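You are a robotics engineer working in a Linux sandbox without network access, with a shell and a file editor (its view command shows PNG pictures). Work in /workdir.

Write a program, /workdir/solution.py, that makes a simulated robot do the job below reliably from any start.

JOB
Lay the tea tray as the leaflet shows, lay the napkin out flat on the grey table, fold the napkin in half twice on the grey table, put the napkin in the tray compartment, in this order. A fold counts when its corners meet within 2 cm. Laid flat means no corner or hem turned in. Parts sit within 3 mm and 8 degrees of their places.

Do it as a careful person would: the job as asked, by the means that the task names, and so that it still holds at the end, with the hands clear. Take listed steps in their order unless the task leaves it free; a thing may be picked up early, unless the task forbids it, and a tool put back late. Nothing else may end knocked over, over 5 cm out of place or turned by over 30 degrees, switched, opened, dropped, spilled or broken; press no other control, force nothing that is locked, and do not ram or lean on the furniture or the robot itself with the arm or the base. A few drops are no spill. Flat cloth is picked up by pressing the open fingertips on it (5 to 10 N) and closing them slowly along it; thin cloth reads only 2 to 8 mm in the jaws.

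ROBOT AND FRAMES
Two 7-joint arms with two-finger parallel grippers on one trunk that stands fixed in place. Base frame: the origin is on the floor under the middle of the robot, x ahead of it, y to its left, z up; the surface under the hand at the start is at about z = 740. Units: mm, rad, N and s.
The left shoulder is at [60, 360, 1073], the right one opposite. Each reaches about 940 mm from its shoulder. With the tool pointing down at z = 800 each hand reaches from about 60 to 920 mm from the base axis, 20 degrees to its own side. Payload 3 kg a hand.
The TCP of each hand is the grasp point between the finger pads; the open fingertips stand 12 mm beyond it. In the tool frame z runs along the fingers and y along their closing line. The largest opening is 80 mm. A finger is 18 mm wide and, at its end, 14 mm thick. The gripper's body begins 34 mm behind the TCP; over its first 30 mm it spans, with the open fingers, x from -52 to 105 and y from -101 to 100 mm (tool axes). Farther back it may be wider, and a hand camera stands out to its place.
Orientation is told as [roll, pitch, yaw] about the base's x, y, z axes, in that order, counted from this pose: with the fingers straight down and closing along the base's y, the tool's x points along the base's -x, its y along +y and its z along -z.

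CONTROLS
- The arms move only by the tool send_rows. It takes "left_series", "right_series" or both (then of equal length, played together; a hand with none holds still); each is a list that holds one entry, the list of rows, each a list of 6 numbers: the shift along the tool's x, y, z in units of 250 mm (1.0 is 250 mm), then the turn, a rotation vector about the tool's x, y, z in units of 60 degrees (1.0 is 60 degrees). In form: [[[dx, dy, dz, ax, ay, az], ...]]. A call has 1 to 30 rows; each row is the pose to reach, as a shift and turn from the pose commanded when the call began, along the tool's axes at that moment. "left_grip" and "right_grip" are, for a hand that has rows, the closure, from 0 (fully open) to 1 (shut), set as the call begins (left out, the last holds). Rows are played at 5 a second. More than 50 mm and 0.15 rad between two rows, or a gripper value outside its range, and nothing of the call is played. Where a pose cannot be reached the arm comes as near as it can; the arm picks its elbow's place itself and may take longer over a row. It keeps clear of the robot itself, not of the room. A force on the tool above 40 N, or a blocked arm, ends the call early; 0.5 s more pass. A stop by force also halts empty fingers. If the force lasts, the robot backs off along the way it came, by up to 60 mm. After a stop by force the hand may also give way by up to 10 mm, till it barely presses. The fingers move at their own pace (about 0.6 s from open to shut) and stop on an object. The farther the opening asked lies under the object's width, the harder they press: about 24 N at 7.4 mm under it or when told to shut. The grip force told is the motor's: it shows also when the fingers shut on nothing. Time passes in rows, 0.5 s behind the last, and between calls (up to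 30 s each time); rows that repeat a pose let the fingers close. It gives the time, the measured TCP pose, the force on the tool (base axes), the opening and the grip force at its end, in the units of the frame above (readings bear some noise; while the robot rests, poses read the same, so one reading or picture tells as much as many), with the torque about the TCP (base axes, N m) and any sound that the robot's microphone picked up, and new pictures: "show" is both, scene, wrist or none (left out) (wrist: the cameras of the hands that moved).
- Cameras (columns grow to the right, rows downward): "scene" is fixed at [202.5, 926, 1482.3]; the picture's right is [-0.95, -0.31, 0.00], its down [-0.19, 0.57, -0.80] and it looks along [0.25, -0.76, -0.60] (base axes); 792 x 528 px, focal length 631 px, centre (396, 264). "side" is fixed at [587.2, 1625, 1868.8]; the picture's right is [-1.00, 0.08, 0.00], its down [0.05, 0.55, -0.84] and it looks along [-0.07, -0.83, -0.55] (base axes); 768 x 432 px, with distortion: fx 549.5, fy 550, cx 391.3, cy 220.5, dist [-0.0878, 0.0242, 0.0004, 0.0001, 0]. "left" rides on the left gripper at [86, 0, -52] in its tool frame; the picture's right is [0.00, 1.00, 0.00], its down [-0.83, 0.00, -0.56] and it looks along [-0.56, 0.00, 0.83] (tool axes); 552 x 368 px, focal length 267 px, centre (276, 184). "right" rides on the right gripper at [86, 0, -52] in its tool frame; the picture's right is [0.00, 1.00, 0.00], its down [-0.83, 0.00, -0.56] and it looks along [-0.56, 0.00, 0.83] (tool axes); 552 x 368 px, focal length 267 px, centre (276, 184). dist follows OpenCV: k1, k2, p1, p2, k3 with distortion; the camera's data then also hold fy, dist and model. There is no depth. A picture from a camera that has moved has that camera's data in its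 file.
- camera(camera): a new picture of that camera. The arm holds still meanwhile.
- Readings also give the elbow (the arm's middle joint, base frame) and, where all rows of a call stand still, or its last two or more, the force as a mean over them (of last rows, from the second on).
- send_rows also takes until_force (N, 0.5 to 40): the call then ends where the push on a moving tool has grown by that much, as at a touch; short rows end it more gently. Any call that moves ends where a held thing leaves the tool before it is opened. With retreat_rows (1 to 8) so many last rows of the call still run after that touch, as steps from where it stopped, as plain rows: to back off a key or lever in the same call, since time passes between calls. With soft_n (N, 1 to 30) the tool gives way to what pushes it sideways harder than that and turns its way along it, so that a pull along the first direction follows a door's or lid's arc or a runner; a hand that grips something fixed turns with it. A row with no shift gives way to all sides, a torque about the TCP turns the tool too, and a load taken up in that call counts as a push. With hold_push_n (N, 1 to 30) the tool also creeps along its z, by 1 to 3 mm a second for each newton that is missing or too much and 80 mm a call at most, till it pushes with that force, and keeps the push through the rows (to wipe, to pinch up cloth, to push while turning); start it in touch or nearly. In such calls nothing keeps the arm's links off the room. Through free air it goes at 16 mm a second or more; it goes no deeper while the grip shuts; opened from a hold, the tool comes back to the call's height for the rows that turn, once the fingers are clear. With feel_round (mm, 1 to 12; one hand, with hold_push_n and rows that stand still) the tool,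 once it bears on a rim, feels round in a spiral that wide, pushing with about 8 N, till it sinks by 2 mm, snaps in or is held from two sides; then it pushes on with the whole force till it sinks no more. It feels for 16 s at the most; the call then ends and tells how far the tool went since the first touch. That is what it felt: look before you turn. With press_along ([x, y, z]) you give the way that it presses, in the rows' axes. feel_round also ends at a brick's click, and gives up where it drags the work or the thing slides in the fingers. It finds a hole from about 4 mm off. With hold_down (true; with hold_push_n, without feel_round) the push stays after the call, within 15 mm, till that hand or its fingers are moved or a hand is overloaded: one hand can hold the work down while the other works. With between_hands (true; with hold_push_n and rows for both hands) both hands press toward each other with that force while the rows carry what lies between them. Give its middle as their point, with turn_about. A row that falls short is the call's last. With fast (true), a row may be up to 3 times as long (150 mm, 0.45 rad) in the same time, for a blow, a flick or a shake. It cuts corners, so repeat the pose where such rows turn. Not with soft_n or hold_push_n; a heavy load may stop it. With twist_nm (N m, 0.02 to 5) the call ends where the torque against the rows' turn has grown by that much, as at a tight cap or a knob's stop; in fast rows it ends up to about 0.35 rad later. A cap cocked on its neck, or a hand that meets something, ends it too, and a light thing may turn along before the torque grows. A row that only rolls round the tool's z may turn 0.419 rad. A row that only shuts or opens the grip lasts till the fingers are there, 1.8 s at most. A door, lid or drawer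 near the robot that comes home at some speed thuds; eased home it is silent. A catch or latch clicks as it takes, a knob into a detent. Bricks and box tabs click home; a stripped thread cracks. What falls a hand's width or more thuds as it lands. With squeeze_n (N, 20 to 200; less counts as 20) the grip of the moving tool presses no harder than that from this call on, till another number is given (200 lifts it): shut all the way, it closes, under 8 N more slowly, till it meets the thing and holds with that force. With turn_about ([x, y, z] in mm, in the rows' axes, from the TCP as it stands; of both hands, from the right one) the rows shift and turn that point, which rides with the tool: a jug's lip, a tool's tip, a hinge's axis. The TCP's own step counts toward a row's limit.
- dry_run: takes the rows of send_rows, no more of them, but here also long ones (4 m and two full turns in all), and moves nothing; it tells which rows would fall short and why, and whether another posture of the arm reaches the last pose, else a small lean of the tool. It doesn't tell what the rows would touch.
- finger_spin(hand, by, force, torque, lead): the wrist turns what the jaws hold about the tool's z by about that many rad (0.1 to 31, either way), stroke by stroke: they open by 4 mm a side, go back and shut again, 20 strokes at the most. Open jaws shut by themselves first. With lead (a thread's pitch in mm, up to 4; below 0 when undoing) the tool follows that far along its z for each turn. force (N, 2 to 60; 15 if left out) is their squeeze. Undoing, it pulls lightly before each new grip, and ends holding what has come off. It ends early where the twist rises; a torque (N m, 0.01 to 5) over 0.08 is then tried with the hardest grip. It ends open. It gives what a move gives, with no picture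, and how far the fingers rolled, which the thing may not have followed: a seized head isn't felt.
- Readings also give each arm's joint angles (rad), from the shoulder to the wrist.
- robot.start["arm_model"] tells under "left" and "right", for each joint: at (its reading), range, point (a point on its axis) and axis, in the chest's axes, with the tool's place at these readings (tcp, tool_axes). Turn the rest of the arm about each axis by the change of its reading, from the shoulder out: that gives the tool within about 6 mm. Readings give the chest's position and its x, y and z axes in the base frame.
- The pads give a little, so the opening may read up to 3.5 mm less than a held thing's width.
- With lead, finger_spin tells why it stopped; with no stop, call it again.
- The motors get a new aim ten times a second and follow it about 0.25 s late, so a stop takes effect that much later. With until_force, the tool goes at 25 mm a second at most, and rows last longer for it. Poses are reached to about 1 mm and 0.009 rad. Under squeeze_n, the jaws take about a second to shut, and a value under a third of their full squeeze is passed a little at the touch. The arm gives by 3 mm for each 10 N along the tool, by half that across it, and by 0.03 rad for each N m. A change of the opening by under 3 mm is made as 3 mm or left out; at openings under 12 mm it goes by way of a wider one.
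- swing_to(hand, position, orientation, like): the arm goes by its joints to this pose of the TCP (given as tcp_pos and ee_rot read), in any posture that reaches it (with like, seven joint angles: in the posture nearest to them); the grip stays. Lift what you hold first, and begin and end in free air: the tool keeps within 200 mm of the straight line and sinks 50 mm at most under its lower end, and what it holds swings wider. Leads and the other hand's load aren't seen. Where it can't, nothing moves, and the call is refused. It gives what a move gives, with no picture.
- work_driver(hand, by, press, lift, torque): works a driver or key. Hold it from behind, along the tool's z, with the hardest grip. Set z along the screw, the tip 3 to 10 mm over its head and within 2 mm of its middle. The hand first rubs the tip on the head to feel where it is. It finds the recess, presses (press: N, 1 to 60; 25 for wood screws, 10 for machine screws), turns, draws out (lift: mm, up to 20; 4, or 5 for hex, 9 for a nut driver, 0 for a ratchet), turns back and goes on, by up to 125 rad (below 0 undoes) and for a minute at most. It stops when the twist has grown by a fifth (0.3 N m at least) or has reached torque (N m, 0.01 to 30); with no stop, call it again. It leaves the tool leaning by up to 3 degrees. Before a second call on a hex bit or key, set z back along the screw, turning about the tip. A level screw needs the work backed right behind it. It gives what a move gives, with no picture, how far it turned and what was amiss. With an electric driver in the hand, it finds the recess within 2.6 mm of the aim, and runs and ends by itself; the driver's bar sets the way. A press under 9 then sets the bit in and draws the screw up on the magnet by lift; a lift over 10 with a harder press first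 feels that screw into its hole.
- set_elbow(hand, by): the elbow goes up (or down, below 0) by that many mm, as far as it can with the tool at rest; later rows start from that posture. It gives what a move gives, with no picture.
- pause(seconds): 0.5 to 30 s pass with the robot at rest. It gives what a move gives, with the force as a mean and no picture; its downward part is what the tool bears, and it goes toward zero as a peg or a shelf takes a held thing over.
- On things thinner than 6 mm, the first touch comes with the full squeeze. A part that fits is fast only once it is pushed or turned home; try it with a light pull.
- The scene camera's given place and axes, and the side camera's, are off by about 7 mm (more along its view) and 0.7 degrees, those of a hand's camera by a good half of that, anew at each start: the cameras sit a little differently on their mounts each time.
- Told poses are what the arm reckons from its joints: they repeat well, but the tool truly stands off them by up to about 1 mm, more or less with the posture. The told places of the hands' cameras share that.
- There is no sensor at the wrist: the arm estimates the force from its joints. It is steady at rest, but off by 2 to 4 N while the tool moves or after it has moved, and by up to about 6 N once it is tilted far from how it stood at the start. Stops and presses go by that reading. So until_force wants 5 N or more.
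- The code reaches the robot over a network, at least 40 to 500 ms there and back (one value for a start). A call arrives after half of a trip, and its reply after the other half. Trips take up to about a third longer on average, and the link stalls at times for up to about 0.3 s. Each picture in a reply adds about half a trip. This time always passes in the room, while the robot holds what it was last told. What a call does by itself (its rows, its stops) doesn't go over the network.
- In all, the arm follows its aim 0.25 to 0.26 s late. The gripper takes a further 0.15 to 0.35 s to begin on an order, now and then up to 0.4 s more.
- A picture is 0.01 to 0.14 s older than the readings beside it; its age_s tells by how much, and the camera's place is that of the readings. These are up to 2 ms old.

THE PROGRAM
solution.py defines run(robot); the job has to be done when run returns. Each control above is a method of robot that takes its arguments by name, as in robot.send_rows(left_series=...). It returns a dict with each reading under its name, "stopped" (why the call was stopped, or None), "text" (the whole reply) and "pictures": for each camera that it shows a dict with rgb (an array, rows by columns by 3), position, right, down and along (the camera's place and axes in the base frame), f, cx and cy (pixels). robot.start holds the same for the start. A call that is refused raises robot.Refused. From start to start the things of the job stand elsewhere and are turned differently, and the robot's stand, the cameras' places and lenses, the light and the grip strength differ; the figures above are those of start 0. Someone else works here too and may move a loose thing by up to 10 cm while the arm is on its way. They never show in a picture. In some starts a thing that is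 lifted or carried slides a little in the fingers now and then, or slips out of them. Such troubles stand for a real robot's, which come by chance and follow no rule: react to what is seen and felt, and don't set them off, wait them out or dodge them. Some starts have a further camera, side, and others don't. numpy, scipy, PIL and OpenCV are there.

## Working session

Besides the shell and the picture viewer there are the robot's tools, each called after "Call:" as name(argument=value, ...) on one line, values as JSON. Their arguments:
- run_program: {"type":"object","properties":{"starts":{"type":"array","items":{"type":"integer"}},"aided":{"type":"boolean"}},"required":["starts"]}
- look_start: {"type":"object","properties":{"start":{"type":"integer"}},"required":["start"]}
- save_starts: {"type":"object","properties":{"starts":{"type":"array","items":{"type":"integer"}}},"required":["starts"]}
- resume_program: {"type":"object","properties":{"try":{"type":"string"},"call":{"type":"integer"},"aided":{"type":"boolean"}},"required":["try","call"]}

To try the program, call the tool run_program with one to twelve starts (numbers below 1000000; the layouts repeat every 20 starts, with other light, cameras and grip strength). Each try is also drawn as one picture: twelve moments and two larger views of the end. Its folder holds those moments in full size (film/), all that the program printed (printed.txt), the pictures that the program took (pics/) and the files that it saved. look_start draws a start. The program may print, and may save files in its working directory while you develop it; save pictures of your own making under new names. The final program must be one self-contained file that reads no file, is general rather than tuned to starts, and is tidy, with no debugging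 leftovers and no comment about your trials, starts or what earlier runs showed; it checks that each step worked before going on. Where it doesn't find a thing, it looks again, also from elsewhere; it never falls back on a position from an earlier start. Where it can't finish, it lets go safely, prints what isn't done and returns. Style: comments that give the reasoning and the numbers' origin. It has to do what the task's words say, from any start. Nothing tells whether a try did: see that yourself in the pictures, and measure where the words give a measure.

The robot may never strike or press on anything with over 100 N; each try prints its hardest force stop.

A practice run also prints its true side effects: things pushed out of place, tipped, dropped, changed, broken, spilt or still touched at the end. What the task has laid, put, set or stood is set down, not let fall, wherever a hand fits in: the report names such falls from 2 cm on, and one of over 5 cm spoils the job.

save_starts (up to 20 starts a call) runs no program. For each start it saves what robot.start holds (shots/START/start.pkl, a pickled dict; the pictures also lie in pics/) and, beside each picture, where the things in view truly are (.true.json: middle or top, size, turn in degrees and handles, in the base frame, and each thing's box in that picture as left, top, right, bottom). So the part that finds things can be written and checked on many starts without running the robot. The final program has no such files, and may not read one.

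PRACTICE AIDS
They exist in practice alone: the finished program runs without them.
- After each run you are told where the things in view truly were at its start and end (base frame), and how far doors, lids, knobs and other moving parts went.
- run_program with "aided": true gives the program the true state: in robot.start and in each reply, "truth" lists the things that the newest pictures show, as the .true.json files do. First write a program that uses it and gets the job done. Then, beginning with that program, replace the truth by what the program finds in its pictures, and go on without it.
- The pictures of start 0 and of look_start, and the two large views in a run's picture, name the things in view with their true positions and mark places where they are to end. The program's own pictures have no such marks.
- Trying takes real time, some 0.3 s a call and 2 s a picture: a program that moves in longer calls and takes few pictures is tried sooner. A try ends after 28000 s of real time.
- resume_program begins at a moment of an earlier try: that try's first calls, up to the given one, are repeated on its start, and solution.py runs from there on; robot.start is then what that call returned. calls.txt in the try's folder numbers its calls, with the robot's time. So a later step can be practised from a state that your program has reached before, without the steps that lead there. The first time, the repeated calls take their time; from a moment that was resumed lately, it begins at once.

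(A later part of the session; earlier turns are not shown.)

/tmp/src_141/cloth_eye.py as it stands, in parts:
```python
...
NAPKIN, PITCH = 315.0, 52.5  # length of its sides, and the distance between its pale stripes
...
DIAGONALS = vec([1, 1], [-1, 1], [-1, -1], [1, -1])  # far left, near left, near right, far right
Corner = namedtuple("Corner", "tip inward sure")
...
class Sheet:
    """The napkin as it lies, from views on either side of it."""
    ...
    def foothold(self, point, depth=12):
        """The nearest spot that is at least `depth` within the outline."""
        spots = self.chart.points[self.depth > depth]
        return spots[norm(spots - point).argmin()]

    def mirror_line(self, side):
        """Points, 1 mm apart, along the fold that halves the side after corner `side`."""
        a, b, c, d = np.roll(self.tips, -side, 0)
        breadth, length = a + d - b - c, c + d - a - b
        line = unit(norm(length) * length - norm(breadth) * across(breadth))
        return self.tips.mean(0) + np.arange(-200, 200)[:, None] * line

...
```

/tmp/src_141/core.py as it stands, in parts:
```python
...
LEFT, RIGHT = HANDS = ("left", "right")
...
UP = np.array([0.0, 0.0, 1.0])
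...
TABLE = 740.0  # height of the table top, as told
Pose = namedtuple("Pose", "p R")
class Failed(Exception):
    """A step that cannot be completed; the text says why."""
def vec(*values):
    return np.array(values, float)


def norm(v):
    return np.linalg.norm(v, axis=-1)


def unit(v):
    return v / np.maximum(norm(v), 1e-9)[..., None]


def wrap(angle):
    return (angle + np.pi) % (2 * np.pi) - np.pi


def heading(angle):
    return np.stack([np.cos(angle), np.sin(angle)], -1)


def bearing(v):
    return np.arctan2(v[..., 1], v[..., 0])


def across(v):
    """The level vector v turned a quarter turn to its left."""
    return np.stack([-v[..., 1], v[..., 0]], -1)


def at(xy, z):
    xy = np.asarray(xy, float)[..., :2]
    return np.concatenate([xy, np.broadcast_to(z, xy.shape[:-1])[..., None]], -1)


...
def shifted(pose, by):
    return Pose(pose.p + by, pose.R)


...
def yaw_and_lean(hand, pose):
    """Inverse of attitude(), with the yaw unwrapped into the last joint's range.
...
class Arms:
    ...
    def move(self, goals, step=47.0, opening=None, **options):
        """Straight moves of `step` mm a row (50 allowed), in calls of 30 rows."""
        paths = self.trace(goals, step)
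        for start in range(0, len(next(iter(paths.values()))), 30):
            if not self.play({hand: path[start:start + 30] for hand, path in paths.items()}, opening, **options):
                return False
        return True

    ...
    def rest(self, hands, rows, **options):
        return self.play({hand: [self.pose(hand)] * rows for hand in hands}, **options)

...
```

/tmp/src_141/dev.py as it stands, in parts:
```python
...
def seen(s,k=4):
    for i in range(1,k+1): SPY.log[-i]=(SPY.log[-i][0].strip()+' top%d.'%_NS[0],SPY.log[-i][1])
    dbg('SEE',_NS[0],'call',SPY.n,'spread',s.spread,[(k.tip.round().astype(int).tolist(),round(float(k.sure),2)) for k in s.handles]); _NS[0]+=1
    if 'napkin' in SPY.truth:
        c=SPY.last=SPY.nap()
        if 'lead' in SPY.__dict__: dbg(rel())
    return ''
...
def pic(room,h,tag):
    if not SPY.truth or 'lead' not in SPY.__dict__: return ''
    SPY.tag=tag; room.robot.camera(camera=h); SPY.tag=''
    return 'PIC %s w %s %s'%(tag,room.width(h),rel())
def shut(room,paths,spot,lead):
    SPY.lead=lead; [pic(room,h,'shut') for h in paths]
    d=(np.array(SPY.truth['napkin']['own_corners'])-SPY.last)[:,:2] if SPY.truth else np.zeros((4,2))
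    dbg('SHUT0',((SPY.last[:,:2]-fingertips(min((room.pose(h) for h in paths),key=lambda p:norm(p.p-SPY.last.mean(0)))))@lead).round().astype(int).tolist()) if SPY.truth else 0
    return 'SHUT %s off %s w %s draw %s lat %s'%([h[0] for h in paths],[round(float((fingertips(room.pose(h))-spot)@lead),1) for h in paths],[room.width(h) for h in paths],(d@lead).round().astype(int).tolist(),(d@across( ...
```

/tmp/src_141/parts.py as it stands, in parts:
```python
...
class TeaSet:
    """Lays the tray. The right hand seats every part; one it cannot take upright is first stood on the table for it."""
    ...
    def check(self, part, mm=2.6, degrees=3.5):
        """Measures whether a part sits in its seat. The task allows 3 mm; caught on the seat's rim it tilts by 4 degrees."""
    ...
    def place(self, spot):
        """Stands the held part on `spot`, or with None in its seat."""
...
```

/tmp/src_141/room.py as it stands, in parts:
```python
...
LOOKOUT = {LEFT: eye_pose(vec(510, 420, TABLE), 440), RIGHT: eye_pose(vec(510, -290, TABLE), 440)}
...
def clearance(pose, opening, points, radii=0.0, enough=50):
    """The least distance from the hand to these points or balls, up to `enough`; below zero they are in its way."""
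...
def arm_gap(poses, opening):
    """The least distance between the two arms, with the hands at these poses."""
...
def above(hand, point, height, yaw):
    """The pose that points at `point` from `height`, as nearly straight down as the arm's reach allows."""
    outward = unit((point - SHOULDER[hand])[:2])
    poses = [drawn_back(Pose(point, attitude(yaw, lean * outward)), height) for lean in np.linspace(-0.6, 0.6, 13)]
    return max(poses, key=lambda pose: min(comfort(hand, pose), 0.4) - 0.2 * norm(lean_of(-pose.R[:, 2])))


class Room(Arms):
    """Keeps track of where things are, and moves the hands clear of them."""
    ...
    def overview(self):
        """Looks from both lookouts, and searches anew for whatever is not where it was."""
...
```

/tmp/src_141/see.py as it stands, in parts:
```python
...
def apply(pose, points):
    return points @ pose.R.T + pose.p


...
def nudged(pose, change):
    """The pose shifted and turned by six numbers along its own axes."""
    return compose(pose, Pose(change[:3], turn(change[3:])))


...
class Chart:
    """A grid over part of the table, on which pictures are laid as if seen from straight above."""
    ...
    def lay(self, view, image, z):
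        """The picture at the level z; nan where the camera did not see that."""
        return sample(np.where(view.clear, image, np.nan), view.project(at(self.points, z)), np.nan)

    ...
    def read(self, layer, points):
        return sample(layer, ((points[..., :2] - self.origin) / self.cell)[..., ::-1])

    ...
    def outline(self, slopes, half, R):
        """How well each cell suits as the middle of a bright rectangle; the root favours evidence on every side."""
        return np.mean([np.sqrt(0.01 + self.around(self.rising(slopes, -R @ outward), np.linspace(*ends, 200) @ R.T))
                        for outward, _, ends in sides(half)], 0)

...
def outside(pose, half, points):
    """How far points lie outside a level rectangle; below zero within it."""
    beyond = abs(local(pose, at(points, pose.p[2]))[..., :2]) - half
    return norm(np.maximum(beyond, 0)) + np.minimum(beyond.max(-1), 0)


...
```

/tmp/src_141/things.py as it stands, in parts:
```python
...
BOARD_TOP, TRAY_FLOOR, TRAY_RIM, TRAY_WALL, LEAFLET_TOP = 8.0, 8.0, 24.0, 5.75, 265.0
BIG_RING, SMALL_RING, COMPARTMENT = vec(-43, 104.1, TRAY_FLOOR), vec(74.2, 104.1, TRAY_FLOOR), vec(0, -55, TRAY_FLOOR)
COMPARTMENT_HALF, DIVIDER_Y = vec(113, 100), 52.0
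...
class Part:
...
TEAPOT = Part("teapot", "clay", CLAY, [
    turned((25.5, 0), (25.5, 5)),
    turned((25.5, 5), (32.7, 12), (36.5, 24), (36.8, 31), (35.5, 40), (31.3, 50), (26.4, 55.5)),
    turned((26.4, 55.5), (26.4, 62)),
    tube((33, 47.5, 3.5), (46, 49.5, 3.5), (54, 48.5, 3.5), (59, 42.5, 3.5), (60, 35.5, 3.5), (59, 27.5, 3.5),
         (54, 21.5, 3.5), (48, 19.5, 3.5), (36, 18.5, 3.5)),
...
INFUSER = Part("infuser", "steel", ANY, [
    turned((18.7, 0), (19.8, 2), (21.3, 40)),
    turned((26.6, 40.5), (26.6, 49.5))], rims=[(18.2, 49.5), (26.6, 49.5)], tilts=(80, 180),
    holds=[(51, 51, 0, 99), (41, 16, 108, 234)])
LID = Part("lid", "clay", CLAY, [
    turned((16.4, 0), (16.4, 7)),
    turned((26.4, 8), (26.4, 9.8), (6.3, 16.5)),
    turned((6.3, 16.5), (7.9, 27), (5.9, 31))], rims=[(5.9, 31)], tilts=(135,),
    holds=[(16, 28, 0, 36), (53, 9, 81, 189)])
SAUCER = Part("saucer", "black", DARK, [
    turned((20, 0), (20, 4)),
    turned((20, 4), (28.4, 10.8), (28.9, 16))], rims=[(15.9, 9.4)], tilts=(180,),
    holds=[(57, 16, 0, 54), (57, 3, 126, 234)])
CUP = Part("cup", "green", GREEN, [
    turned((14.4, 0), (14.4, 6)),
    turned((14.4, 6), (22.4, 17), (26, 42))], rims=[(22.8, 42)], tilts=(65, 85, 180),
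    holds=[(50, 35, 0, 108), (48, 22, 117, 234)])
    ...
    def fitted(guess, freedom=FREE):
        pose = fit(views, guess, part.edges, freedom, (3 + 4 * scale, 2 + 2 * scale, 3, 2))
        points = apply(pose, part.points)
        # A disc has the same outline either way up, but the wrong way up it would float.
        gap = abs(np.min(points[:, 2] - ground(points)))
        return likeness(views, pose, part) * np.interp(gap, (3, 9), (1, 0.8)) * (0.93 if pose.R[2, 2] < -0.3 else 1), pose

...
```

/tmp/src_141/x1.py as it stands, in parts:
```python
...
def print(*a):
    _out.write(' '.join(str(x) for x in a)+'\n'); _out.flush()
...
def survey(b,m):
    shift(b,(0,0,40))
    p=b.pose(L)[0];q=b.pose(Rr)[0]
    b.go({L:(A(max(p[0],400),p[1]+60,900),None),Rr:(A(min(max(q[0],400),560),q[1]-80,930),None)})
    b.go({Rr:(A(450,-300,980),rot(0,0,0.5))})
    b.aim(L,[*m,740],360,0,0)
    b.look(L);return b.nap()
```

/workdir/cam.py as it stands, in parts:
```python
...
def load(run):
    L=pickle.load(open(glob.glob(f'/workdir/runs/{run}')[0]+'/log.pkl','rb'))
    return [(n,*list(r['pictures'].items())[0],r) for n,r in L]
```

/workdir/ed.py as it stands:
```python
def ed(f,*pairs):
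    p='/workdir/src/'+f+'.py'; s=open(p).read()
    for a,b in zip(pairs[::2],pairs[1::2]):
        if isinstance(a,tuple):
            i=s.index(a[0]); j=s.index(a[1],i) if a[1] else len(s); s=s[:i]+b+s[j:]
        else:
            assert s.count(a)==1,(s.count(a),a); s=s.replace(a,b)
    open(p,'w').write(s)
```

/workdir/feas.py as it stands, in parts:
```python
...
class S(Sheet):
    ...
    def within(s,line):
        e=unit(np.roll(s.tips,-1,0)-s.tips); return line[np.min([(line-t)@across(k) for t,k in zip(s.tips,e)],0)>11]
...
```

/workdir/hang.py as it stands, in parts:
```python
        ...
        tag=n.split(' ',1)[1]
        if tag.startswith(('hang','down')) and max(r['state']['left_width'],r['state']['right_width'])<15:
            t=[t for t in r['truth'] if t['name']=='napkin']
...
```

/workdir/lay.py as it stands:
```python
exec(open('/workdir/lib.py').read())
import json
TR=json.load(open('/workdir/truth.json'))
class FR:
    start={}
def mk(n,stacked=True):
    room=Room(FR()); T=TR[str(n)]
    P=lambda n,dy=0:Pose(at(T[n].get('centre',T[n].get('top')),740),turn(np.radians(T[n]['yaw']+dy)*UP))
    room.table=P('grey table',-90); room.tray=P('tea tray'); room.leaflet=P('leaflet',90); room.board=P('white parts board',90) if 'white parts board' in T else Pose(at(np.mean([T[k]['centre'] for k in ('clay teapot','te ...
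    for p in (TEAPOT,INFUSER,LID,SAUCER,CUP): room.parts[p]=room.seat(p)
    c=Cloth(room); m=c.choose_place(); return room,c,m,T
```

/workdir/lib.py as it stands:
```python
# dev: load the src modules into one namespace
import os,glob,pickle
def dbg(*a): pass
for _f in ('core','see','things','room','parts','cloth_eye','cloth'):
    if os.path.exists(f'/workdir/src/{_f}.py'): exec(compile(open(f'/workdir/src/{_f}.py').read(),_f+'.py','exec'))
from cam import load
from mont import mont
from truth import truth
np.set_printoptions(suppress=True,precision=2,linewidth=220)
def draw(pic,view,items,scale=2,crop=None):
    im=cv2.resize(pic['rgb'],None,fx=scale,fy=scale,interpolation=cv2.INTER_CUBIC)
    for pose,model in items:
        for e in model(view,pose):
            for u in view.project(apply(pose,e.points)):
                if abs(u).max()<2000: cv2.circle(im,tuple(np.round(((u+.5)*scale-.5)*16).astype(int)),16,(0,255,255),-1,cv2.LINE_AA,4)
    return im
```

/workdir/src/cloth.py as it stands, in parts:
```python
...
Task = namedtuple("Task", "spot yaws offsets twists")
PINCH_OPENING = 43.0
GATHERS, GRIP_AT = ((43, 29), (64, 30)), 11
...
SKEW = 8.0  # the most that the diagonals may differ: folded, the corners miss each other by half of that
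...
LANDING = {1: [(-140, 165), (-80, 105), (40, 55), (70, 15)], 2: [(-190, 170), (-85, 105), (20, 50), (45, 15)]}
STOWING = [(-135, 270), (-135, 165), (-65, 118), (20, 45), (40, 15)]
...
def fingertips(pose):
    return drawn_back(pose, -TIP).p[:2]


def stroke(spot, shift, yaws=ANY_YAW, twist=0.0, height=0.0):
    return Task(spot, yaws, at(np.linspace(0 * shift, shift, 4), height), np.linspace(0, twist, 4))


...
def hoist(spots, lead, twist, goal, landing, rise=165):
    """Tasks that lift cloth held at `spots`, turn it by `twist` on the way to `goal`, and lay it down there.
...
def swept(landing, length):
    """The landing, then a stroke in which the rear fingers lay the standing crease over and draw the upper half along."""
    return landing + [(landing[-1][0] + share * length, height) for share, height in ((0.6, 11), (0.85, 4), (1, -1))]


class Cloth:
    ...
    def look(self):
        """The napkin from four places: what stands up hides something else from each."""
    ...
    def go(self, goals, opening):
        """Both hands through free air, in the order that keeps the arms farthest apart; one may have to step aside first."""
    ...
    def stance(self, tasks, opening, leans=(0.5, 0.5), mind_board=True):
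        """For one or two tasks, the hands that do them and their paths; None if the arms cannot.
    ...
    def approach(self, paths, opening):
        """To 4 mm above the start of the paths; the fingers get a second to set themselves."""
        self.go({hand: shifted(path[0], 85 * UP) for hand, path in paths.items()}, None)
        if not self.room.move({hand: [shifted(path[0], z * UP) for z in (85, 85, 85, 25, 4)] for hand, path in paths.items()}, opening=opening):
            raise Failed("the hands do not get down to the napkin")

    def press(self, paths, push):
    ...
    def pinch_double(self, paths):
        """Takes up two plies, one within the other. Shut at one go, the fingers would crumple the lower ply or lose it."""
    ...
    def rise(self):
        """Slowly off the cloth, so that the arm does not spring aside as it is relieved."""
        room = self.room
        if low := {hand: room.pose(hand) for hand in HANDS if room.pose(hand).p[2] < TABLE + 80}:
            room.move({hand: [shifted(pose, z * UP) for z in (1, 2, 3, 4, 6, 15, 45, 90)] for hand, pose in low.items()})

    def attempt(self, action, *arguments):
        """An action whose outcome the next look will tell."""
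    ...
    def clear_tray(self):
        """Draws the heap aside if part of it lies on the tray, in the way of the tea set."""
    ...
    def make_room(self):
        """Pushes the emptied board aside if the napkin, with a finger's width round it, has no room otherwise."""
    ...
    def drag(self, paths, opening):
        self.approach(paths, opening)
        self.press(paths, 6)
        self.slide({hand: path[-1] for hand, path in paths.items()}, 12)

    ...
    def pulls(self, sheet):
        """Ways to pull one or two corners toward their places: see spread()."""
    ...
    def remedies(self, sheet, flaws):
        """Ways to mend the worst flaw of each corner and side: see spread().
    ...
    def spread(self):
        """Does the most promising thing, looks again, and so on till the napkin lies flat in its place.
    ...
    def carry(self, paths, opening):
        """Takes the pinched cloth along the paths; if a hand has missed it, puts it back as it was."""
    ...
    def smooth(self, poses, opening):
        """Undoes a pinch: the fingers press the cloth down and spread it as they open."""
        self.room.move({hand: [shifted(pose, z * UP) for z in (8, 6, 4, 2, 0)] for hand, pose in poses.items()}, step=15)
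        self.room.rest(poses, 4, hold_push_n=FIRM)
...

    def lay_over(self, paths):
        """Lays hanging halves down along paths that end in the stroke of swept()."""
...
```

View /workdir/v/a.jpg

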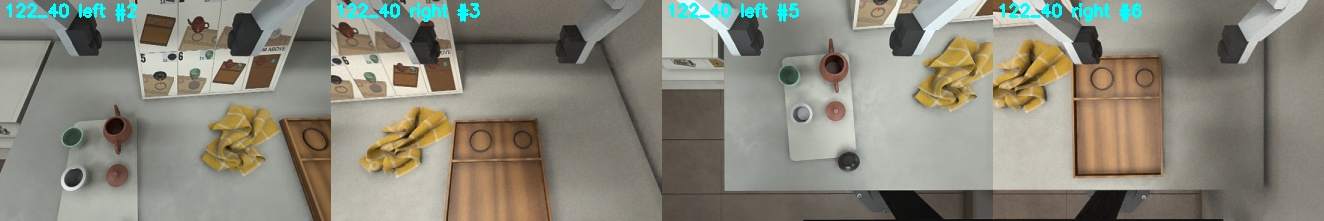

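```bash
cd /workdir; sed -n '/^class Chart/,$p' src/see.py; sed -n '/def colour/,/^$/p' src/see.py; sed -n '/^class View/,/def project/p' src/see.py; sed -n '/^COLOURS/,/^$/p' src/see.py;  grep -l "^ROOM" runs/*/out.txt | wc -l; grep -H "^ROOM" runs/*/out.txt | sed 's/runs.//; s/_start/_/; s/.out.txt.*//' | tr '\n' ' '
```

```text
class Chart:
    """A grid over part of the table, on which pictures are laid as if seen from straight above."""

    def __init__(self, middle, half, cell):
        self.origin, self.cell = middle[:2] - half, cell
        self.points = np.stack(np.meshgrid(*map(np.arange, self.origin, middle[:2] + half, [cell] * 2), indexing="ij"), -1)

    def lay(self, view, image, z):
        """The picture at the level z; nan where the camera did not see that."""
        return sample(np.where(view.clear, image, np.nan), view.project(at(self.points, z)), np.nan)

    def share(self, views, colour, z):
        """The share of the views that show this colour, of those that show the place."""
        return mean_seen([self.lay(view, view.colour(colour), z) for view in views])

    def read(self, layer, points):
        return sample(layer, ((points[..., :2] - self.origin) / self.cell)[..., ::-1])

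    def slopes(self, views, z):
        """For each view, the relative rise of the light from cell to cell."""
        return np.array([np.stack(np.gradient(np.log(self.lay(view, view.channels[LIGHT], z))), -1) for view in views])

    def around(self, layer, offsets):
        """For each cell, the mean of the layer at these offsets from it."""
        cells = np.round(offsets[:, :2] / self.cell).astype(int)
        reach = abs(cells).max(0)
        kernel = np.zeros(2 * reach + 1, np.float32)
        kernel[tuple((cells + reach).T)] = 1
        return cv2.filter2D(layer.astype(np.float32), -1, kernel / kernel.sum(), borderType=cv2.BORDER_CONSTANT)

    def rising(self, slopes, way):
        """Where the light rises sharply in the direction `way`, to within a cell; shadows' flanks stay under 2%."""
        rise = mean_seen(np.clip((slopes @ way[:2].astype(np.float32) - 0.02) / 0.04, 0, 1))
        return cv2.dilate(rise, disc(1))

    def outline(self, slopes, half, R):
        """How well each cell suits as the middle of a bright rectangle; the root favours evidence on every side."""
        return np.mean([np.sqrt(0.01 + self.around(self.rising(slopes, -R @ outward), np.linspace(*ends, 200) @ R.T))
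                        for outward, _, ends in sides(half)], 0)

    def best_pose(self, score, degrees):
        """The level pose, turned by one of `degrees`, at which the layer score(rotation) is highest."""
        found = []
        for R in (turn(np.radians(angle) * UP) for angle in degrees):
            layer = score(R)
            best = np.unravel_index(layer.argmax(), layer.shape)
            found.append((layer[best], Pose(at(self.points[best], TABLE), R)))
        return best_of(found)


def sides(half):
    """For each side of a rectangle: its outward direction, its distance from the middle and its two ends."""
    for outward in circle(1.0, 0.0, 4).round():
        middle, along = outward * at(half, 0), np.cross(UP, outward) * at(half, 0)
        yield outward, norm(middle), np.array([middle - along, middle + along])


def grid(half, step):
    """Points that fill a level rectangle, at most `step` apart."""
    return box(*(np.linspace(-h, h, 2 * int(np.ceil(h / step)) + 1) for h in half), [0])


def outside(pose, half, points):
    """How far points lie outside a level rectangle; below zero within it."""
    beyond = abs(local(pose, at(points, pose.p[2]))[..., :2]) - half
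    return norm(np.maximum(beyond, 0)) + np.minimum(beyond.max(-1), 0)


def mean_seen(layers):
    return np.nansum(layers, 0) / np.maximum(np.isfinite(layers).sum(0), 1)


def first(entry):
    return entry[0]


def best_of(scored):
    return max(scored, key=first)[1]
    def colour(self, name):
        if name == "green":
            return self.clear & (self.greenness > 0.09)
        if name == "grey":
            return self.clear & (self.saturation < 0.27) & (self.greenness < 0.07)
        if name == "black":
            surround = cv2.morphologyEx(self.channels[DARK], cv2.MORPH_OPEN, np.ones((201, 201), np.uint8))
            usual = np.percentile(self.channels[DARK], 35)  # glare must not make the table beside it count as black
            return self.colour("grey") & (self.channels[DARK] > 0.6 * np.maximum(surround, usual))
        if name == "steel":
            # Steel mirrors the grey table and shows only by its sharp lights and darks.
            contrast = cv2.morphologyEx(np.log(self.channels[LIGHT]), cv2.MORPH_GRADIENT, disc(3))
            return grown(self.colour("grey"), -5) & (contrast > 0.25)
        low, high, least = {"clay": (-0.2, 0.32, 0.28), "wood": (0.32, 0.55, 0.27), "yellow": (0.55, 0.95, 0.3)}[name]
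        tinted = self.clear & (self.hue > low) & (self.hue < high)
        mask = tinted & (self.saturation > least)
        if name == "yellow":  # where two pale stripes cross, the napkin's saturation is down to 0.12
            mask |= tinted & grown(mask, 6) & (self.saturation > np.maximum(0.35 * cv2.dilate(self.saturation, disc(2)), 0.07))
        return mask

class View:
    """A hand camera's picture, with its colours sorted and its pose corrected by `mount`."""

    def __init__(self, picture, mount):
        axes = np.column_stack([picture["right"], picture["down"], picture["along"]])
        self.told = Pose(vec(*picture["position"]), Rotation.from_matrix(axes).as_matrix())
        self.picture = picture
        self.tool = compose(self.told, inverse(CAMERA))
        self.camera = nudged(self.told, mount)
        self.focal, self.centre = picture["f"], vec(picture["cx"], picture["cy"]) - 0.5
        r, g, b = cv2.split(white_balanced(picture["rgb"]))
        light = (r + g + b) / 3
        # The dark channel counts the tray's wood as light; the clay channel gives nothing for wood or grey.
        # Colour comes out about half as sharp as light, hence the doubling.
        self.channels = (light, b - 2 * r, 2 * (r - b), 2 * (r - 2.2 * g + 1.2 * b), 2 * (g - r), light)
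        self.shape = light.shape
        # Between red (0) and yellow (1), clay lies at 0.2, the tray's wood at 0.44 and the napkin at 0.67.
        self.hue = (g - b) / np.maximum(r - b, 1)
        self.saturation = (r - b) / (r + 12)
        self.greenness = (g - r) / (g + 12)
        self.clear = np.ones(self.shape, bool)

    def project(self, points, camera=None):
48
024_11 024_13 024_16 024_2 024_4 024_7 025_11 025_12 025_16 025_2 025_4 025_7 026_13 026_14 026_17 026_18 026_2 026_4 053_0 053_12 053_16 053_21 053_26 053_28 053_30 053_31 053_35 053_5 053_7 053_9 061_22 061_24 061_34 061_38 122_40 122_43 122_44 122_47 122_49 122_51 122_52 122_53 122_54 122_55 122_56 122_58 123_33 123_37 
```

```bash
cd /workdir; sed -n '/^def line_edges/,/^$/p;/^def agreement/,/^$/p' src/see.py; cat rp.py | head -30; cat > /tmp/lm.py <<'E'
exec(open('/workdir/lib.py').read())
for d in sorted(glob.glob('runs/053_*')+glob.glob('runs/12[23]_*')+glob.glob('runs/061_*')):
    try: L=pickle.load(open(d+'/log.pkl','rb'))
    except Exception: continue
    last={}
    for n,r in L:
        for t in r['truth'] or []:
            if t['name'] in('leaflet','tea tray','white parts board'):
                c=vec(*t['centre'])
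                if t['name'] in last and norm(c-last[t['name']][0])>12: print(d[5:],t['name'],last[t['name']][1],n,(c-last[t['name']][0]).round(),t['yaw'])
                last[t['name']]=c,n
    del L
E
python3 /tmp/lm.py; du -sh runs; df -h /workdir | tail -1
```

```text
def line_edges(view, pose, a, b, outward, channel, count):
    points = a + np.linspace(0.06, 0.94, count)[:, None] * (b - a)
    return edges_of(view, pose, points, unit(b - a), outward, channel)

def agreement(views, pose, model):
    """The share of the model's visible edges that the pictures bear out, and the share that is visible."""
    borne, shown = [], []
    for view in views:
        for edges in model(view, pose):
            points = apply(pose, edges.points)
            slack = 0.9 + 0.5 * view.focal / norm(pose.p - view.camera.p)  # about a pixel, and half a mm
            found, weight = find_edges(view, pose, edges, round(slack) + 2)
            borne.append(weight * (norm(found - view.project(points)) < slack))
            shown.append(view.shows(points))
    borne, shown = np.concatenate(borne), np.concatenate(shown)
    return borne[shown].sum() / max(shown.sum(), 20), shown.mean()

exec(open('/workdir/lay.py').read())
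import re
NAMES={TEAPOT:'clay teapot',INFUSER:'tea infuser',LID:'teapot lid',SAUCER:'cup saucer',CUP:'tea cup'}
PARTS={p.name:p for p in NAMES}
class Rp:
    def __init__(s,run,n):
        s.d=f'/workdir/runs/{run}_start{n}'; s.out=open(s.d+'/out.txt').read()
        s.L={int(a.split()[0][1:]):b for a,b in pickle.load(open(s.d+'/log.pkl','rb'))}
        room=s.room=Room(FR()); T=s.T=TR[str(n%20)]
        P=lambda n,dy=0:Pose(at(T[n].get('centre',T[n].get('top')),740),turn(np.radians(T[n]['yaw']+dy)*UP))
        room.table=P('grey table',-90); room.tray=P('tea tray'); room.leaflet=P('leaflet',90)
        if 'white parts board' not in T: T['white parts board']=next(t for r in s.L.values() for t in r['truth'] or [] if t['name']=='white parts board')
        room.board=P('white parts board',90)
        for l in s.out.split('\n'):
            if l.startswith('MOUNT'): room.mount[l.split()[1]]=vec(*re.search(r'\[(.*?)\]',l).group(1).split())/[1,1,1,57,57,57]
    def view(s,k):
        (h,p),=s.L[k]['pictures'].items(); v=View(p,s.room.mount[h]).hide_fingers(s.L[k]['state'][h+'_width']); v.hide(s.room.leaflet_points()); return v
    def truth(s,k,name):
        for j in sorted(s.L,reverse=True):
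            if j<=k:
                for t in s.L[j]['truth'] or []:
                    if t['name']==name: return t
    def events(s,word):
        cams=[]
        for l in s.out.split('\n'):
            if ' camera ' in l: cams.append(int(l.split()[0][1:]))
            if l.startswith(word): yield l,list(cams)
off=lambda *a:''
053_start12 white parts board #321  #331  [ 2. 77.  0.] -90.0
053_start7 white parts board #291  #301  [ 42. 102.   0.] -112.0
053_start7 white parts board #501 top11. #512  [ -41. -101.    0.] -111.0
122_start51 white parts board #305  #315  [-1. 51.  0.] -90.0
122_start58 leaflet #91  #93  [  6. -23.   0.] -85.0
122_start58 leaflet #93  #96  [ 21. -43.   0.] -91.0
122_start58 leaflet #105  #108  [15. -1.  0.] -93.0
122_start58 leaflet #135  #137  [14. -2.  0.] -90.0
9.8G	runs
/dev/vda        252G   12G   70G  15% /
```

```bash
cd /workdir; grep -E "^  #(8[89]|9[0-7]|10[5-8]|13[5-7]) " runs/122_start58/out.txt | grep -v camera | sed "s/{[^}]*}//; s/; the commanded.*//" | cut -c1-200; grep -B12 -m1 "^  #92 " runs/122_start58/out.txt | grep -v "^  " | cut -c1-150; grep ROOM runs/122_start58/out.txt
```

```text
  #90 swing_to   L[754.7,285.8,904.3][0.0,0.0,0.39] w80.0 F[0.3,-1.4,1.3] t148.4   rt197 cpu6.0
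  #92 send_rows   L[755.2,284.9,903.0][0.0,0.0,-1.21] w80.0 F[1.0,0.0,0.1] t151.9   rt201 
  #94 swing_to   L[743.3,121.0,889.4][0.0,0.74,-1.81] w80.0 F[2.0,-2.1,0.2] t162.4   rt234 cpu8.1
  #95 send_rows   L[744.0,120.9,856.2][0.0,0.74,-1.81] w80.0 F[1.1,-2.9,0.5] t163.8   rt235 
  #97 send_rows   L[742.7,120.8,854.9][-0.0,0.75,-1.81] w80.0 F[1.0,-3.4,0.2] t164.7   rt236 
  #106 swing_to   L[745.3,22.9,889.4][0.35,0.72,-1.64] w80.0 F[1.8,-3.0,1.2] t185.4   rt270 cpu6.5
  #107 send_rows   L[745.0,22.3,849.3][0.35,0.72,-1.65] w80.0 F[1.2,-2.8,1.2] t186.8   rt271 
  #136 send_rows   L[800.4,82.6,817.1][0.29,0.31,-1.62] w65.0 F[-2.0,-2.9,9.0] t244.5   rt382 
FOUND saucer 0.323 @[269 -88 753] err[-145.8 -444.    -2.8] t23.7/0
FOUND infuser 0.581 @[755 286 764] err[ 286.9 -201.4   -9.2] t82.5/0
ROOM @[558  56 740] err[-77.  -2.] @[375 470 740] err[-467.  357.] y0.0/-84
```

```bash
cd /workdir; cat > /tmp/ed2.py <<'E'
from ed import ed
ed('room',
 "Chart(vec(550, 0), vec(400, 850), 3.0)  # all that the arms reach","Chart(vec(570, 0), vec(378, 850), 3.0)  # all that the arms reach beyond the robot's own base plate",
 "    def look_round(",'''    def vantage(self, hand, point, height, yaw):
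        """As above(), but as much nearer to the lookout as keeps the hand off the wall and the leaflet."""
        obstacles = self.obstacles()
        poses = (above(hand, point + share * (LOOKOUT[hand].p - point), height * (1 - share), yaw) for share in np.arange(0, 1, 0.1))
        return next((pose for pose in poses if clearance(pose, 80, obstacles) > 20), LOOKOUT[hand])

    def look_round(''',
 "self.go(hand, above(hand, point, height, yaw), opening=80)","self.go(hand, self.vantage(hand, point, height, yaw), opening=80)")
ed('things',
 "    if score < 0.85:\n        tips","""    if part is TEAPOT:  # spout and handle stand out equally far
        score, pose = max((score, pose), fitted(nudged(pose, vec(0, 0, 0, 0, 0, np.pi))), key=first)
    if score < 0.85:
        tips""")
ed('cloth_eye',
 "        self.skew = norm(self.tips[0] - self.tips[2]) - norm(self.tips[1] - self.tips[3])\n",
 '''        self.skew = norm(self.tips[0] - self.tips[2]) - norm(self.tips[1] - self.tips[3])
        frame = cv2.minAreaRect(self.outline.astype(np.float32))
        self.frame, self.size = cv2.boxPoints(frame).astype(float), np.sort(frame[1])

    def excess(self, folds):
        """How much broader or longer it is than a napkin folded exactly; infinite if it has another shape altogether."""
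        excess = self.size - FOLDED[folds]
        return excess.max() if abs(excess).max() < 40 and self.mask.sum() > 0.78 * self.size.prod() else np.inf
''',
 'Flaw = namedtuple','''FOLDED = {1: vec(163, 326), 2: vec(163, 163)}  # drawn quite smooth, the sides are 326 mm long
Flaw = namedtuple''')
ed('cloth',
 ("STOWING = [","PUSH, FIRM"),'''STOWING = [(-115, 295), (-92, 175), (-30, 110), (39, 55), (64, 32), (60, 14), (54, 8)]
BITE = 48  # so far in from the folded napkin's tip, both of the open fingers stand on cloth
''',
 "LANDING = {1: [(-140, 165), (-80, 105), (40, 55), (70, 15)], 2: [(-190, 170), (-85, 105), (20, 50), (45, 15)]}",
 """FIRST_LANDING = [(-140, 165), (-80, 105), (40, 55), (70, 15)]
SWEEP = [(101, 11), (114, 4), (122, -1)]  # then the rear fingers lay the standing crease over
SECOND_LANDING = [(-190, 170), (-85, 105), (20, 50), (45, 15)]""",
 ("def peeling(","class Cloth"),'',
 "PUSH, FIRM =","""# A tucked edge is led through these points (inward, height): up till a flap of 40 mm hangs free, down so that it trails, and back.
PEELING = vec((0, 0), (0, 30), (15, 75), (68, 34), (98, 18), (0, 12))
PUSH, FIRM =""",
 "        self.crease = None  # where the left and the right hand left the second fold\n","        self.apart = ARMS_APART  # for the second fold\n        self.doubts = {}  # by the number of folds: what was not found as exact as the task asks\n",
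 "PRESS_FROM = 345.0","ARMS_APART = 28.0  # nearer than this, the robot stops its arms\nPRESS_FROM = 345.0",
 "leans=(0.5, 0.5), mind_board=True):","leans=(0.5, 0.5), apart=ARMS_APART, mind_board=True):",
 "pose}, opening) > 28 for","pose}, opening) > apart for",
 "if gap > 28 and crossed","if gap > apart and crossed",
 ("        self.approach(paths, PINCH_OPENING)\n        for wide","        room.move({hand: [shifted(path[0], GRIP_AT"),
 '''        for wide, narrow in GATHERS:  # the first stroke creases both plies, the second raises the crease
            room.rest(paths, 3, opening=wide)
            self.gather(paths, narrow, FIRM)
            room.move({hand: [shifted(room.pose(hand), z * UP) for z in (2, 4, 6, 9, 14)] for hand in paths})
''',
 ("    def pinch(self","    def pinch_double"),'''    def gather(self, paths, opening, push):
        for _ in range(3):  # a bounce of the arm halts the fingers part of the way
            self.press(paths, push)
            if self.room.rest(paths, 2, opening=opening, hold_push_n=push):
                break

    def pinch(self, paths, opening, push=PUSH):
        self.approach(paths, opening)
        self.gather(paths, 0, push)

''',
 ("        if tow := self.stance(","    def skim"),'''        tows = (self.stance([stroke(fingertips(path[-1]) + vec(ahead, 0), way, yaws)], opening)
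                for yaws in (facing(way), ANY_YAW) for ahead in (230, 195, 160))
        if tow := next(filter(None, tows), None):
            self.rise()
            self.drag(tow, opening)

''',
 "            if way[0] < -0.55:",'''            if most > 15:
                _, _, edge, normal = max(own, key=lambda flaw: flaw.width)
                yield hem / 2 + min(most, 40) / 3, self.unfurl, part, [Task(
                    sheet.foothold(edge, 28), facing(across(normal)), PEELING @ vec(at(-normal, 0), UP), np.zeros(len(PEELING)))], PINCH_OPENING
            if way[0] < -0.55:''',
 ("        tried, best, stalled = Counter(), 0, 0","            # What has been tried"),'''        tried, best, stalled = Counter(), 0, 0
        self.doubts = {}
        for left in reversed(range(LOOKS)):
            sheet = self.look()
            flaws = list(sheet.flaws())
            dbg("FLAWS", [(int(f.hem), int(f.width), *f.spot.astype(int).tolist()) for f in sorted(flaws, key=lambda f: -max(f[:2]))[:12:4]], len(flaws))
            astray = norm(self.place + DIAGONALS * NAPKIN / 2 - sheet.tips).max()
            dbg("STATE skew", sheet.skew, "astray", astray, "stalled", stalled)
            # A hem that only curls up cannot be pressed flat, and takes up to 10 mm; one that is turned in takes 13 or more.
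            missing = max((max(flaw.hem, flaw.width - 2) for flaw in flaws), default=0)
            if sheet.spread > 0.98 and missing <= min(7 + stalled / 2, 10.5):
                if astray < 30 + stalled and abs(sheet.skew) < SKEW + 3 * tried[self.drag, "square"]:
                    return sheet
            if not left:
                break
            better = sheet.spread > best + 0.015
            best, stalled = (sheet.spread, 0) if better else (best, stalled + 1)
            choices = [*self.pulls(sheet), *(self.remedies(sheet, flaws) if sheet.spread > max(0.8 - 0.04 * stalled, 0.6) else [])]
''',
 '        raise Failed("the napkin does not lie flat")','''        if sheet.spread < 0.95:
            raise Failed("the napkin does not lie flat")
        self.doubts[0] = "a hem of the napkin stayed turned in"
        return sheet''',
 "SKEW = 8.0","LOOKS = 36\nSKEW = 8.0",
 ("    def lay_over(","    def first_fold"),"",
 "swept(LANDING[1], SWEEP[1])","FIRST_LANDING + SWEEP",
 ("        self.lay_over(paths)\n\n    def second_fold",None),'''        self.carry({hand: path[:-len(SWEEP)] for hand, path in paths.items()}, PINCH_OPENING)
        dbg(setattr(SPY, 'lead', heading(bearing(lead) + twist)))
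        self.room.rest(paths, 2, opening=30)
        self.room.move({hand: path[-len(SWEEP):] + path[-1:] for hand, path in paths.items()}, step=5)

    def second_fold(self, sheet):
        """As the first, and laid down toward the robot, which leaves the napkin's four corners at the far right."""
        room, edges = self.room, np.roll(sheet.tips, -1, 0) - sheet.tips
        line = sheet.within(sheet.mirror_line(np.argmax(edges[:, 0] * norm(edges))))
        lead = across(line[1] - line[0])
        # The right hand is at the open hems, where a leaning finger may miss the lower ply.
        for lean, aside, back in itertools.product((0, 0.13, 0.28), (50, 0), (20, 50)):
            goal = vec(max(self.place[0] - back, 440), self.place[1] - np.clip(self.place[1], -aside, aside), TABLE)
            twist = wrap(bearing(-room.leaflet.R[:, 0]) - bearing(lead))
            if paths := self.stance(hoist(line[[0, -1]] + 1.5 * lead, lead, twist, goal, SECOND_LANDING), GATHERS[-1][0], (0.5, lean), self.apart):
                break
        else:
            raise Failed("the hands cannot get at the fold")
        dbg("FOLD 2 lean", [round(norm(yaw_and_lean(h, paths[h][0])[1]), 2) for h in HANDS], back, "len", len(line))
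        try:
            self.approach(paths, PINCH_OPENING)
        except Failed:
            self.apart = arm_gap({hand: path[0] for hand, path in paths.items()}, PINCH_OPENING) + 8
            raise
        self.pinch_double(paths)
        dbg(shut(self.room, paths, line[0], lead))
        self.carry(paths, GATHERS[-1][0])
        dbg(setattr(SPY, 'lead', heading(bearing(lead) + twist)))
        dbg(pic(room, RIGHT, 'down'))
        room.rest(paths, 3, opening=60)

    def stow(self, sheet):
        """Takes it by its four corners together, for hanging free they would part, and lays it in the compartment trailing."""
        room, tip = self.room, max(sheet.frame, key=lambda corner: corner @ DIAGONALS[3])
        lead = unit(tip - sheet.frame.mean(0))
        for twist in sorted(wrap(bearing(room.tray.R[:, 0]) + bearing(DIAGONALS) - bearing(lead)), key=abs):
            [task] = hoist((tip - BITE * lead)[None], lead, twist, apply(room.tray, COMPARTMENT), STOWING, STOWING[0][1])
            if paths := self.stance([task._replace(yaws=facing(lead))], 80, (0.13, 0.13)):
                break
        else:
            raise Failed("no hand gets from the napkin to the compartment")
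        dbg("STOW", twist, list(paths))
        self.pinch(paths, 80, FIRM)
        dbg(pic(room, max(paths), 'shut'))
        self.carry({hand: path[:-1] for hand, path in paths.items()}, 80)
        dbg(setattr(SPY, 'lead', heading(bearing(SPY.lead) + twist)))
        self.smooth({hand: shifted(path[-1], -STOWING[-1][1] * UP) for hand, path in paths.items()}, 76)

    def stowed(self):
        room, middle = self.room, apply(self.room.tray, COMPARTMENT)
        self.go({}, 80)
        try:
            sheet = Sheet(room.look_round(RIGHT, middle, 250), middle[:2], middle[2])
        except Failed:
            return False
        dbg(seen(sheet, 2), sheet.size)
        beyond = outside(Pose(middle, room.tray.R), COMPARTMENT_HALF, np.vstack([sheet.middle, sheet.outline]))
        if beyond[0] < 0 and (beyond.max() > 2 * TRAY_WALL or sheet.excess(2) > 20):
            self.doubts[3] = "the napkin does not lie neatly in the compartment"
        return beyond[0] < 0

    def fold_and_stow(self):
        """Takes the step that the napkin's shape calls for; if it has lost its shape, it is laid flat anew."""
        steps, folds, sheet = (self.first_fold, self.second_fold, self.stow), 0, None
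        for _ in range(8):
            self.attempt(steps[folds], sheet if folds else self.spread())
            if folds == 2 and self.stowed():
                return
            sheet = self.look()
            folds = next((count for count in (folds + 1, folds) if count in FOLDED and sheet.excess(count) < np.inf), 0)
            dbg("SHAPE", folds, sheet.size, sheet.mask.sum() / sheet.size.prod())
            if folds and sheet.excess(folds) > 20:
                self.doubts[folds] = f"the corners of fold {folds} are over 2 cm apart"
        raise Failed(("the napkin is not folded", "the napkin is folded only once", "the napkin is not in the compartment")[folds])
''')
E
python3 /tmp/ed2.py; cat > src/job.py <<'E'


# ---------------------------------------------------------------- the job


def work(room, tea_set, cloth):
    room.survey()
    room.overview()
    cloth.clear_tray()
    tea_set.lay()
    dbg("STAGE laid", SPY.n)
    cloth.make_room()
    cloth.fold_and_stow()
    tea_set.look_over()


def run(robot):
    room = Room(robot)
    tea_set, cloth = TeaSet(room), Cloth(room)
    # However far the work gets, the hands then set down what they hold, put the board back and get clear.
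    for step in (lambda: work(room, tea_set, cloth), tea_set.put_aside, cloth.return_board, cloth.withdraw):
        try:
            step()
        except (Failed, robot.Refused) as failure:
            dbg("GIVEUP", failure)
            print("Not done, nor what comes after it:", failure)
    for doubt in cloth.doubts.values():
        print("Not done exactly:", doubt)
E
cat > /tmp/ed3.py <<'E'
from ed import ed
ed('parts',"    def advance(",'''    def look_over(self):
        """Makes sure that the top parts of both stacks still sit, and lays anew what does not."""
        room = self.room
        room.overview()
        for stack in ((TEAPOT, INFUSER, LID), (SAUCER, CUP)):
            # Measured against a seat that is now hidden, the error is larger than when it was laid.
            if not self.check(stack[-1], 5, 8):
                print(f"The {stack[-1].name} has come out of its place and is laid anew.")
        self.lay()

    def advance(''',"for stack in ((TEAPOT, INFUSER, LID), (SAUCER, CUP)):","for part in (LID, CUP):","self.check(stack[-1], 5, 8)","self.check(part, 5, 8)","{stack[-1].name}","{part.name}")
ed('cloth',"    # ------------------------------------------------------------ making room",'''    def withdraw(self):
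        if self.room.board:  # without the survey, the hands have not left the free air
            self.rise()
            self.go({}, 80)

    # ------------------------------------------------------------ making room''')
E
python3 /tmp/ed3.py; ./build.sh; sed -n '/^def nudged/,/^$/p' src/see.py; cat feas.py; cat lib.py
```

```text
2125 solution.py
def nudged(pose, change):
    """The pose shifted and turned by six numbers along its own axes."""
    return compose(pose, Pose(change[:3], turn(change[3:])))

exec(open('/workdir/lay.py').read())
from multiprocessing import Pool
import time
class S(Sheet):
    def __init__(s,tips):
        s.tips=tips; s.middle=tips.mean(0); s.handles=[Corner(t,None,1) for t in tips]
    def within(s,line):
        e=unit(np.roll(s.tips,-1,0)-s.tips); return line[np.min([(line-t)@across(k) for t,k in zip(s.tips,e)],0)>11]
def one(L):
    room,c,m,T=mk(L)
    if m<20:
        c.push_board=lambda g: setattr(room,'board',Pose(g,room.board.R)); c.make_room()
    o='L%d %s'%(L,c.place); s=S(c.place+DIAGONALS*160); t0=time.time()
    for side in ((0,-1.5),(2,1.5),(1,-1.1),(1,1.1),(3,0)):
        ch=sorted([x for x in c.fresh_starts(s,[Flaw(9,0,c.place+vec(0,9),0)],30) if x[2]==side],key=lambda x:-x[0])
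        o+=' %s'%(next((i for i,x in enumerate(ch) if c.stance(*x[3:])),'-'))
    msgs=[]; globals()['dbg']=lambda *a: msgs.append(a)
    class Stop(Exception): pass
    def stop(p,*a): c.p=p; raise Stop
    c.pinch=c.pinch_double=c.take_crease=stop
    def tr(f,*a):
        try: f(*a)
        except Stop: return ' '+' '.join(str(np.round(x,2)) if isinstance(x,float) else str(x) for x in msgs[-1]).replace('np.float64','')
        except Failed: return ' FAIL'
    o+=tr(c.first_fold,s)
    l,r=(fingertips(c.p[h][-4]) for h in HANDS); u=unit(l-r); n=across(u); mid=(l+r)/2-40*n
    o+=tr(c.second_fold,S(mid+DIAGONALS@vec(160*u,80*n)))
    c.crease=vec(*(fingertips(c.p[h][-1]) for h in HANDS)); o+=tr(c.stow,None)
    lead=across(unit(c.crease[0]-c.crease[1]))
    return o.replace("'",'').replace('(','').replace(')','').replace(',','')
with Pool(2) as P:
    for o in P.imap(one,range(20)): print(o)
# dev: load the src modules into one namespace
import os,glob,pickle
def dbg(*a): pass
for _f in ('core','see','things','room','parts','cloth_eye','cloth'):
    if os.path.exists(f'/workdir/src/{_f}.py'): exec(compile(open(f'/workdir/src/{_f}.py').read(),_f+'.py','exec'))
from cam import load
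from mont import mont
from truth import truth
np.set_printoptions(suppress=True,precision=2,linewidth=220)
def draw(pic,view,items,scale=2,crop=None):
    im=cv2.resize(pic['rgb'],None,fx=scale,fy=scale,interpolation=cv2.INTER_CUBIC)
    for pose,model in items:
        for e in model(view,pose):
            for u in view.project(apply(pose,e.points)):
                if abs(u).max()<2000: cv2.circle(im,tuple(np.round(((u+.5)*scale-.5)*16).astype(int)),16,(0,255,255),-1,cv2.LINE_AA,4)
    return im
```

```bash
cd /workdir; cat > feas.py <<'E'
exec(open('/workdir/lay.py').read())
from multiprocessing import Pool
class S(Sheet):
    def __init__(s,tips):
        s.tips=s.frame=tips; s.middle=tips.mean(0); s.handles=[Corner(t,None,1) for t in tips]
    def within(s,line):
        e=unit(np.roll(s.tips,-1,0)-s.tips); return line[np.min([(line-t)@across(k) for t,k in zip(s.tips,e)],0)>11]
def one(L):
    room,c,m,T=mk(L)
    if m<20:
        c.push_board=lambda g: setattr(room,'board',Pose(g,room.board.R)); c.make_room()
    o='L%d %s'%(L,c.place); s=S(c.place+DIAGONALS*160)
    msgs=[]; globals()['dbg']=lambda *a: msgs.append(a)
    class Stop(Exception): pass
    def stop(p,*a): c.p=p; raise Stop
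    c.approach=stop
    def tr(f,*a):
        try: f(*a)
        except Stop: return ' '+' '.join(str(np.round(x,2)) if isinstance(x,float) else str(x) for x in msgs[-1]).replace('np.float64','')
        except Failed: return ' FAIL'
    o+=tr(c.first_fold,s)
    l,r=(fingertips(c.p[h][-4]) for h in HANDS); u=unit(l-r); n=across(u); mid=(l+r)/2-60*n
    o+=tr(c.second_fold,S(mid+DIAGONALS@vec(160*u,80*n)))
    l,r=(fingertips(c.p[h][-1]) for h in HANDS); u=unit(l-r); n=across(u); mid=(l+r)/2-60*n
    o+=tr(c.stow,S(mid+DIAGONALS@vec(84*u,84*n)))+' %.2f'%norm(yaw_and_lean(*[(h,p[0]) for h,p in c.p.items()][0])[1])
    return o.replace("'",'').replace('(','').replace(')','').replace(',','')
with Pool(2) as P:
    for o in P.imap(one,range(20)): print(o)
E
timeout 500 python3 feas.py
cat > regsurvey.py <<'E'
exec(open('/workdir/lay.py').read())
from multiprocessing import Pool
import sys
def one(d):
    L=pickle.load(open(d+'/log.pkl','rb'))[:4]; n=int(d.split('start')[1]); true=mk(n%20)[0]
    class Stop(Exception): pass
    class Rb:
        start={'left_width':80,'right_width':80}
        def camera(s,camera): return L.pop(0)[1]
    r=Room(Rb()); r.move=lambda *a,**k:True
    def stop(*a): raise Stop
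    r.look_round=stop
    try: r.survey()
    except Stop: pass
    except Exception as e: return d[5:]+' '+repr(e)
    e=[norm(getattr(r,k).p-getattr(true,k).p) for k in('table','leaflet','tray','board')]
    return d[5:].replace('start','')+(' %s'%np.round(e) if max(e)>12 else '')
with Pool(2) as P: print(*P.map(one,[d for a in sys.argv[1:] for d in sorted(glob.glob('runs/%s_*'%a)) if 'ROOM' in open(d+'/out.txt').read()]))
E
timeout 300 python3 regsurvey.py 053 061 122 123
```

```text
L0 [546. 128.] FOLD 1 lean [0.5 0.28] -1.1 0 0 40 FAIL STOW -0.45 [left] 0.13
L1 [540. 104.] FOLD 1 lean [0.5 0.28] -1.1 0 0 40 FOLD 2 lean [0.36 0.0] 20 len 137 STOW -0.33 [right] 0.00
L2 [546.  86.] FOLD 1 lean [0.13 0.13] -1.1 0 0 40 FOLD 2 lean [0.36 0.0] 20 len 137 STOW -0.26 [right] 0.00
L3 [504. 146.] FOLD 1 lean [0.0 0.13] -1.1 0 0 40 FOLD 2 lean [0.36 0.0] 20 len 138 STOW 0.1 [right] 0.00
L4 [528. 116.] FOLD 1 lean [0.0 0.13] -1.1 0 0 40 FOLD 2 lean [0.36 0.0] 20 len 137 STOW 0.44 [right] 0.00
L5 [498. 116.] FOLD 1 lean [0.13 0.0] -1.1 0 0 40 FOLD 2 lean [0.36 0.0] 20 len 137 STOW -0.38 [right] 0.00
L6 [486. 122.] FOLD 1 lean [0.5 0.5] -1.1 0 0 40 FOLD 2 lean [0.36 0.0] 20 len 137 STOW -0.0 [right] 0.00
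L7 [450. 236.] FOLD 1 lean [0.28 0.13] -1.1 0 0 40 FOLD 2 lean [0.36 0.0] 20 len 137 STOW -0.07 [left] 0.13
L8 [504.  32.] FOLD 1 lean [0.28 0.13] -1.1 0 0 40 FOLD 2 lean [0.36 0.0] 20 len 137 STOW 0.02 [right] 0.00
L9 [546. 206.] FOLD 1 lean [0.5 0.28] -1.1 0 0 40 FOLD 2 lean [0.36 0.0] 20 len 138 STOW -0.12 [right] 0.00
L10 [498. 110.] FOLD 1 lean [0.13 0.0] -1.1 0 0 40 FOLD 2 lean [0.36 0.0] 20 len 137 STOW -0.42 [left] 0.13
L11 [552. 188.] FOLD 1 lean [0.13 0.13] -1.1 0 0 40 FOLD 2 lean [0.36 0.0] 20 len 138 STOW 0.44 [right] 0.00
L12 [534. 260.] FOLD 1 lean [0.5 0.28] -0.9 0 0 60 FOLD 2 lean [0.36 0.0] 20 len 138 STOW 0.54 [right] 0.00
L13 [480. -46.] FOLD 1 lean [0.0 0.13] -1.1 0 0 40 FOLD 2 lean [0.36 0.0] 20 len 137 STOW 0.14 [right] 0.00
L14 [540. 134.] FOLD 1 lean [0.0 0.13] -1.1 0 0 40 FOLD 2 lean [0.36 0.0] 20 len 137 STOW 0.7 [right] 0.13
L15 [564. 176.] FOLD 1 lean [0.5 0.13] -1.1 0 0 40 FOLD 2 lean [0.36 0.0] 20 len 138 STOW 0.54 [right] 0.00
L16 [480.  38.] FOLD 1 lean [0.0 0.0] -1.1 0 0 40 FOLD 2 lean [0.36 0.0] 20 len 137 STOW 0.12 [right] 0.13
L17 [462.   8.] FOLD 1 lean [0.0 0.0] -1.1 0 0 40 FOLD 2 lean [0.28 0.0] 20 len 138 STOW 0.23 [right] 0.13
L18 [540.  80.] FOLD 1 lean [0.0 0.13] -1.1 0 0 40 FOLD 2 lean [0.36 0.0] 20 len 137 STOW -0.4 [right] 0.00
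L19 [528. 164.] FOLD 1 lean [0.5 0.28] -1.1 0 0 40 FOLD 2 lean [0.36 0.0] 20 len 138 STOW -0.31 [right] 0.00
053_0 053_12 053_16 053_21 053_26 [ 4.  3.  2. 23.] 053_28 053_30 053_31 053_35 [ 7.  3.  2. 29.] 053_5 053_7 053_9 [ 80. 651.   4.   3.] 061_22 061_24 061_34 061_38 122_40 [ 83. 564.   2. 150.] 122_43 122_44 122_47 122_49 [80.  2.  0.  2.] 122_51 122_52 [80.  4.  2.  3.] 122_53 122_54 122_55 [11.  5.  4. 27.] 122_56 122_58 [ 77. 588.   2.   2.] 123_33 123_37
```

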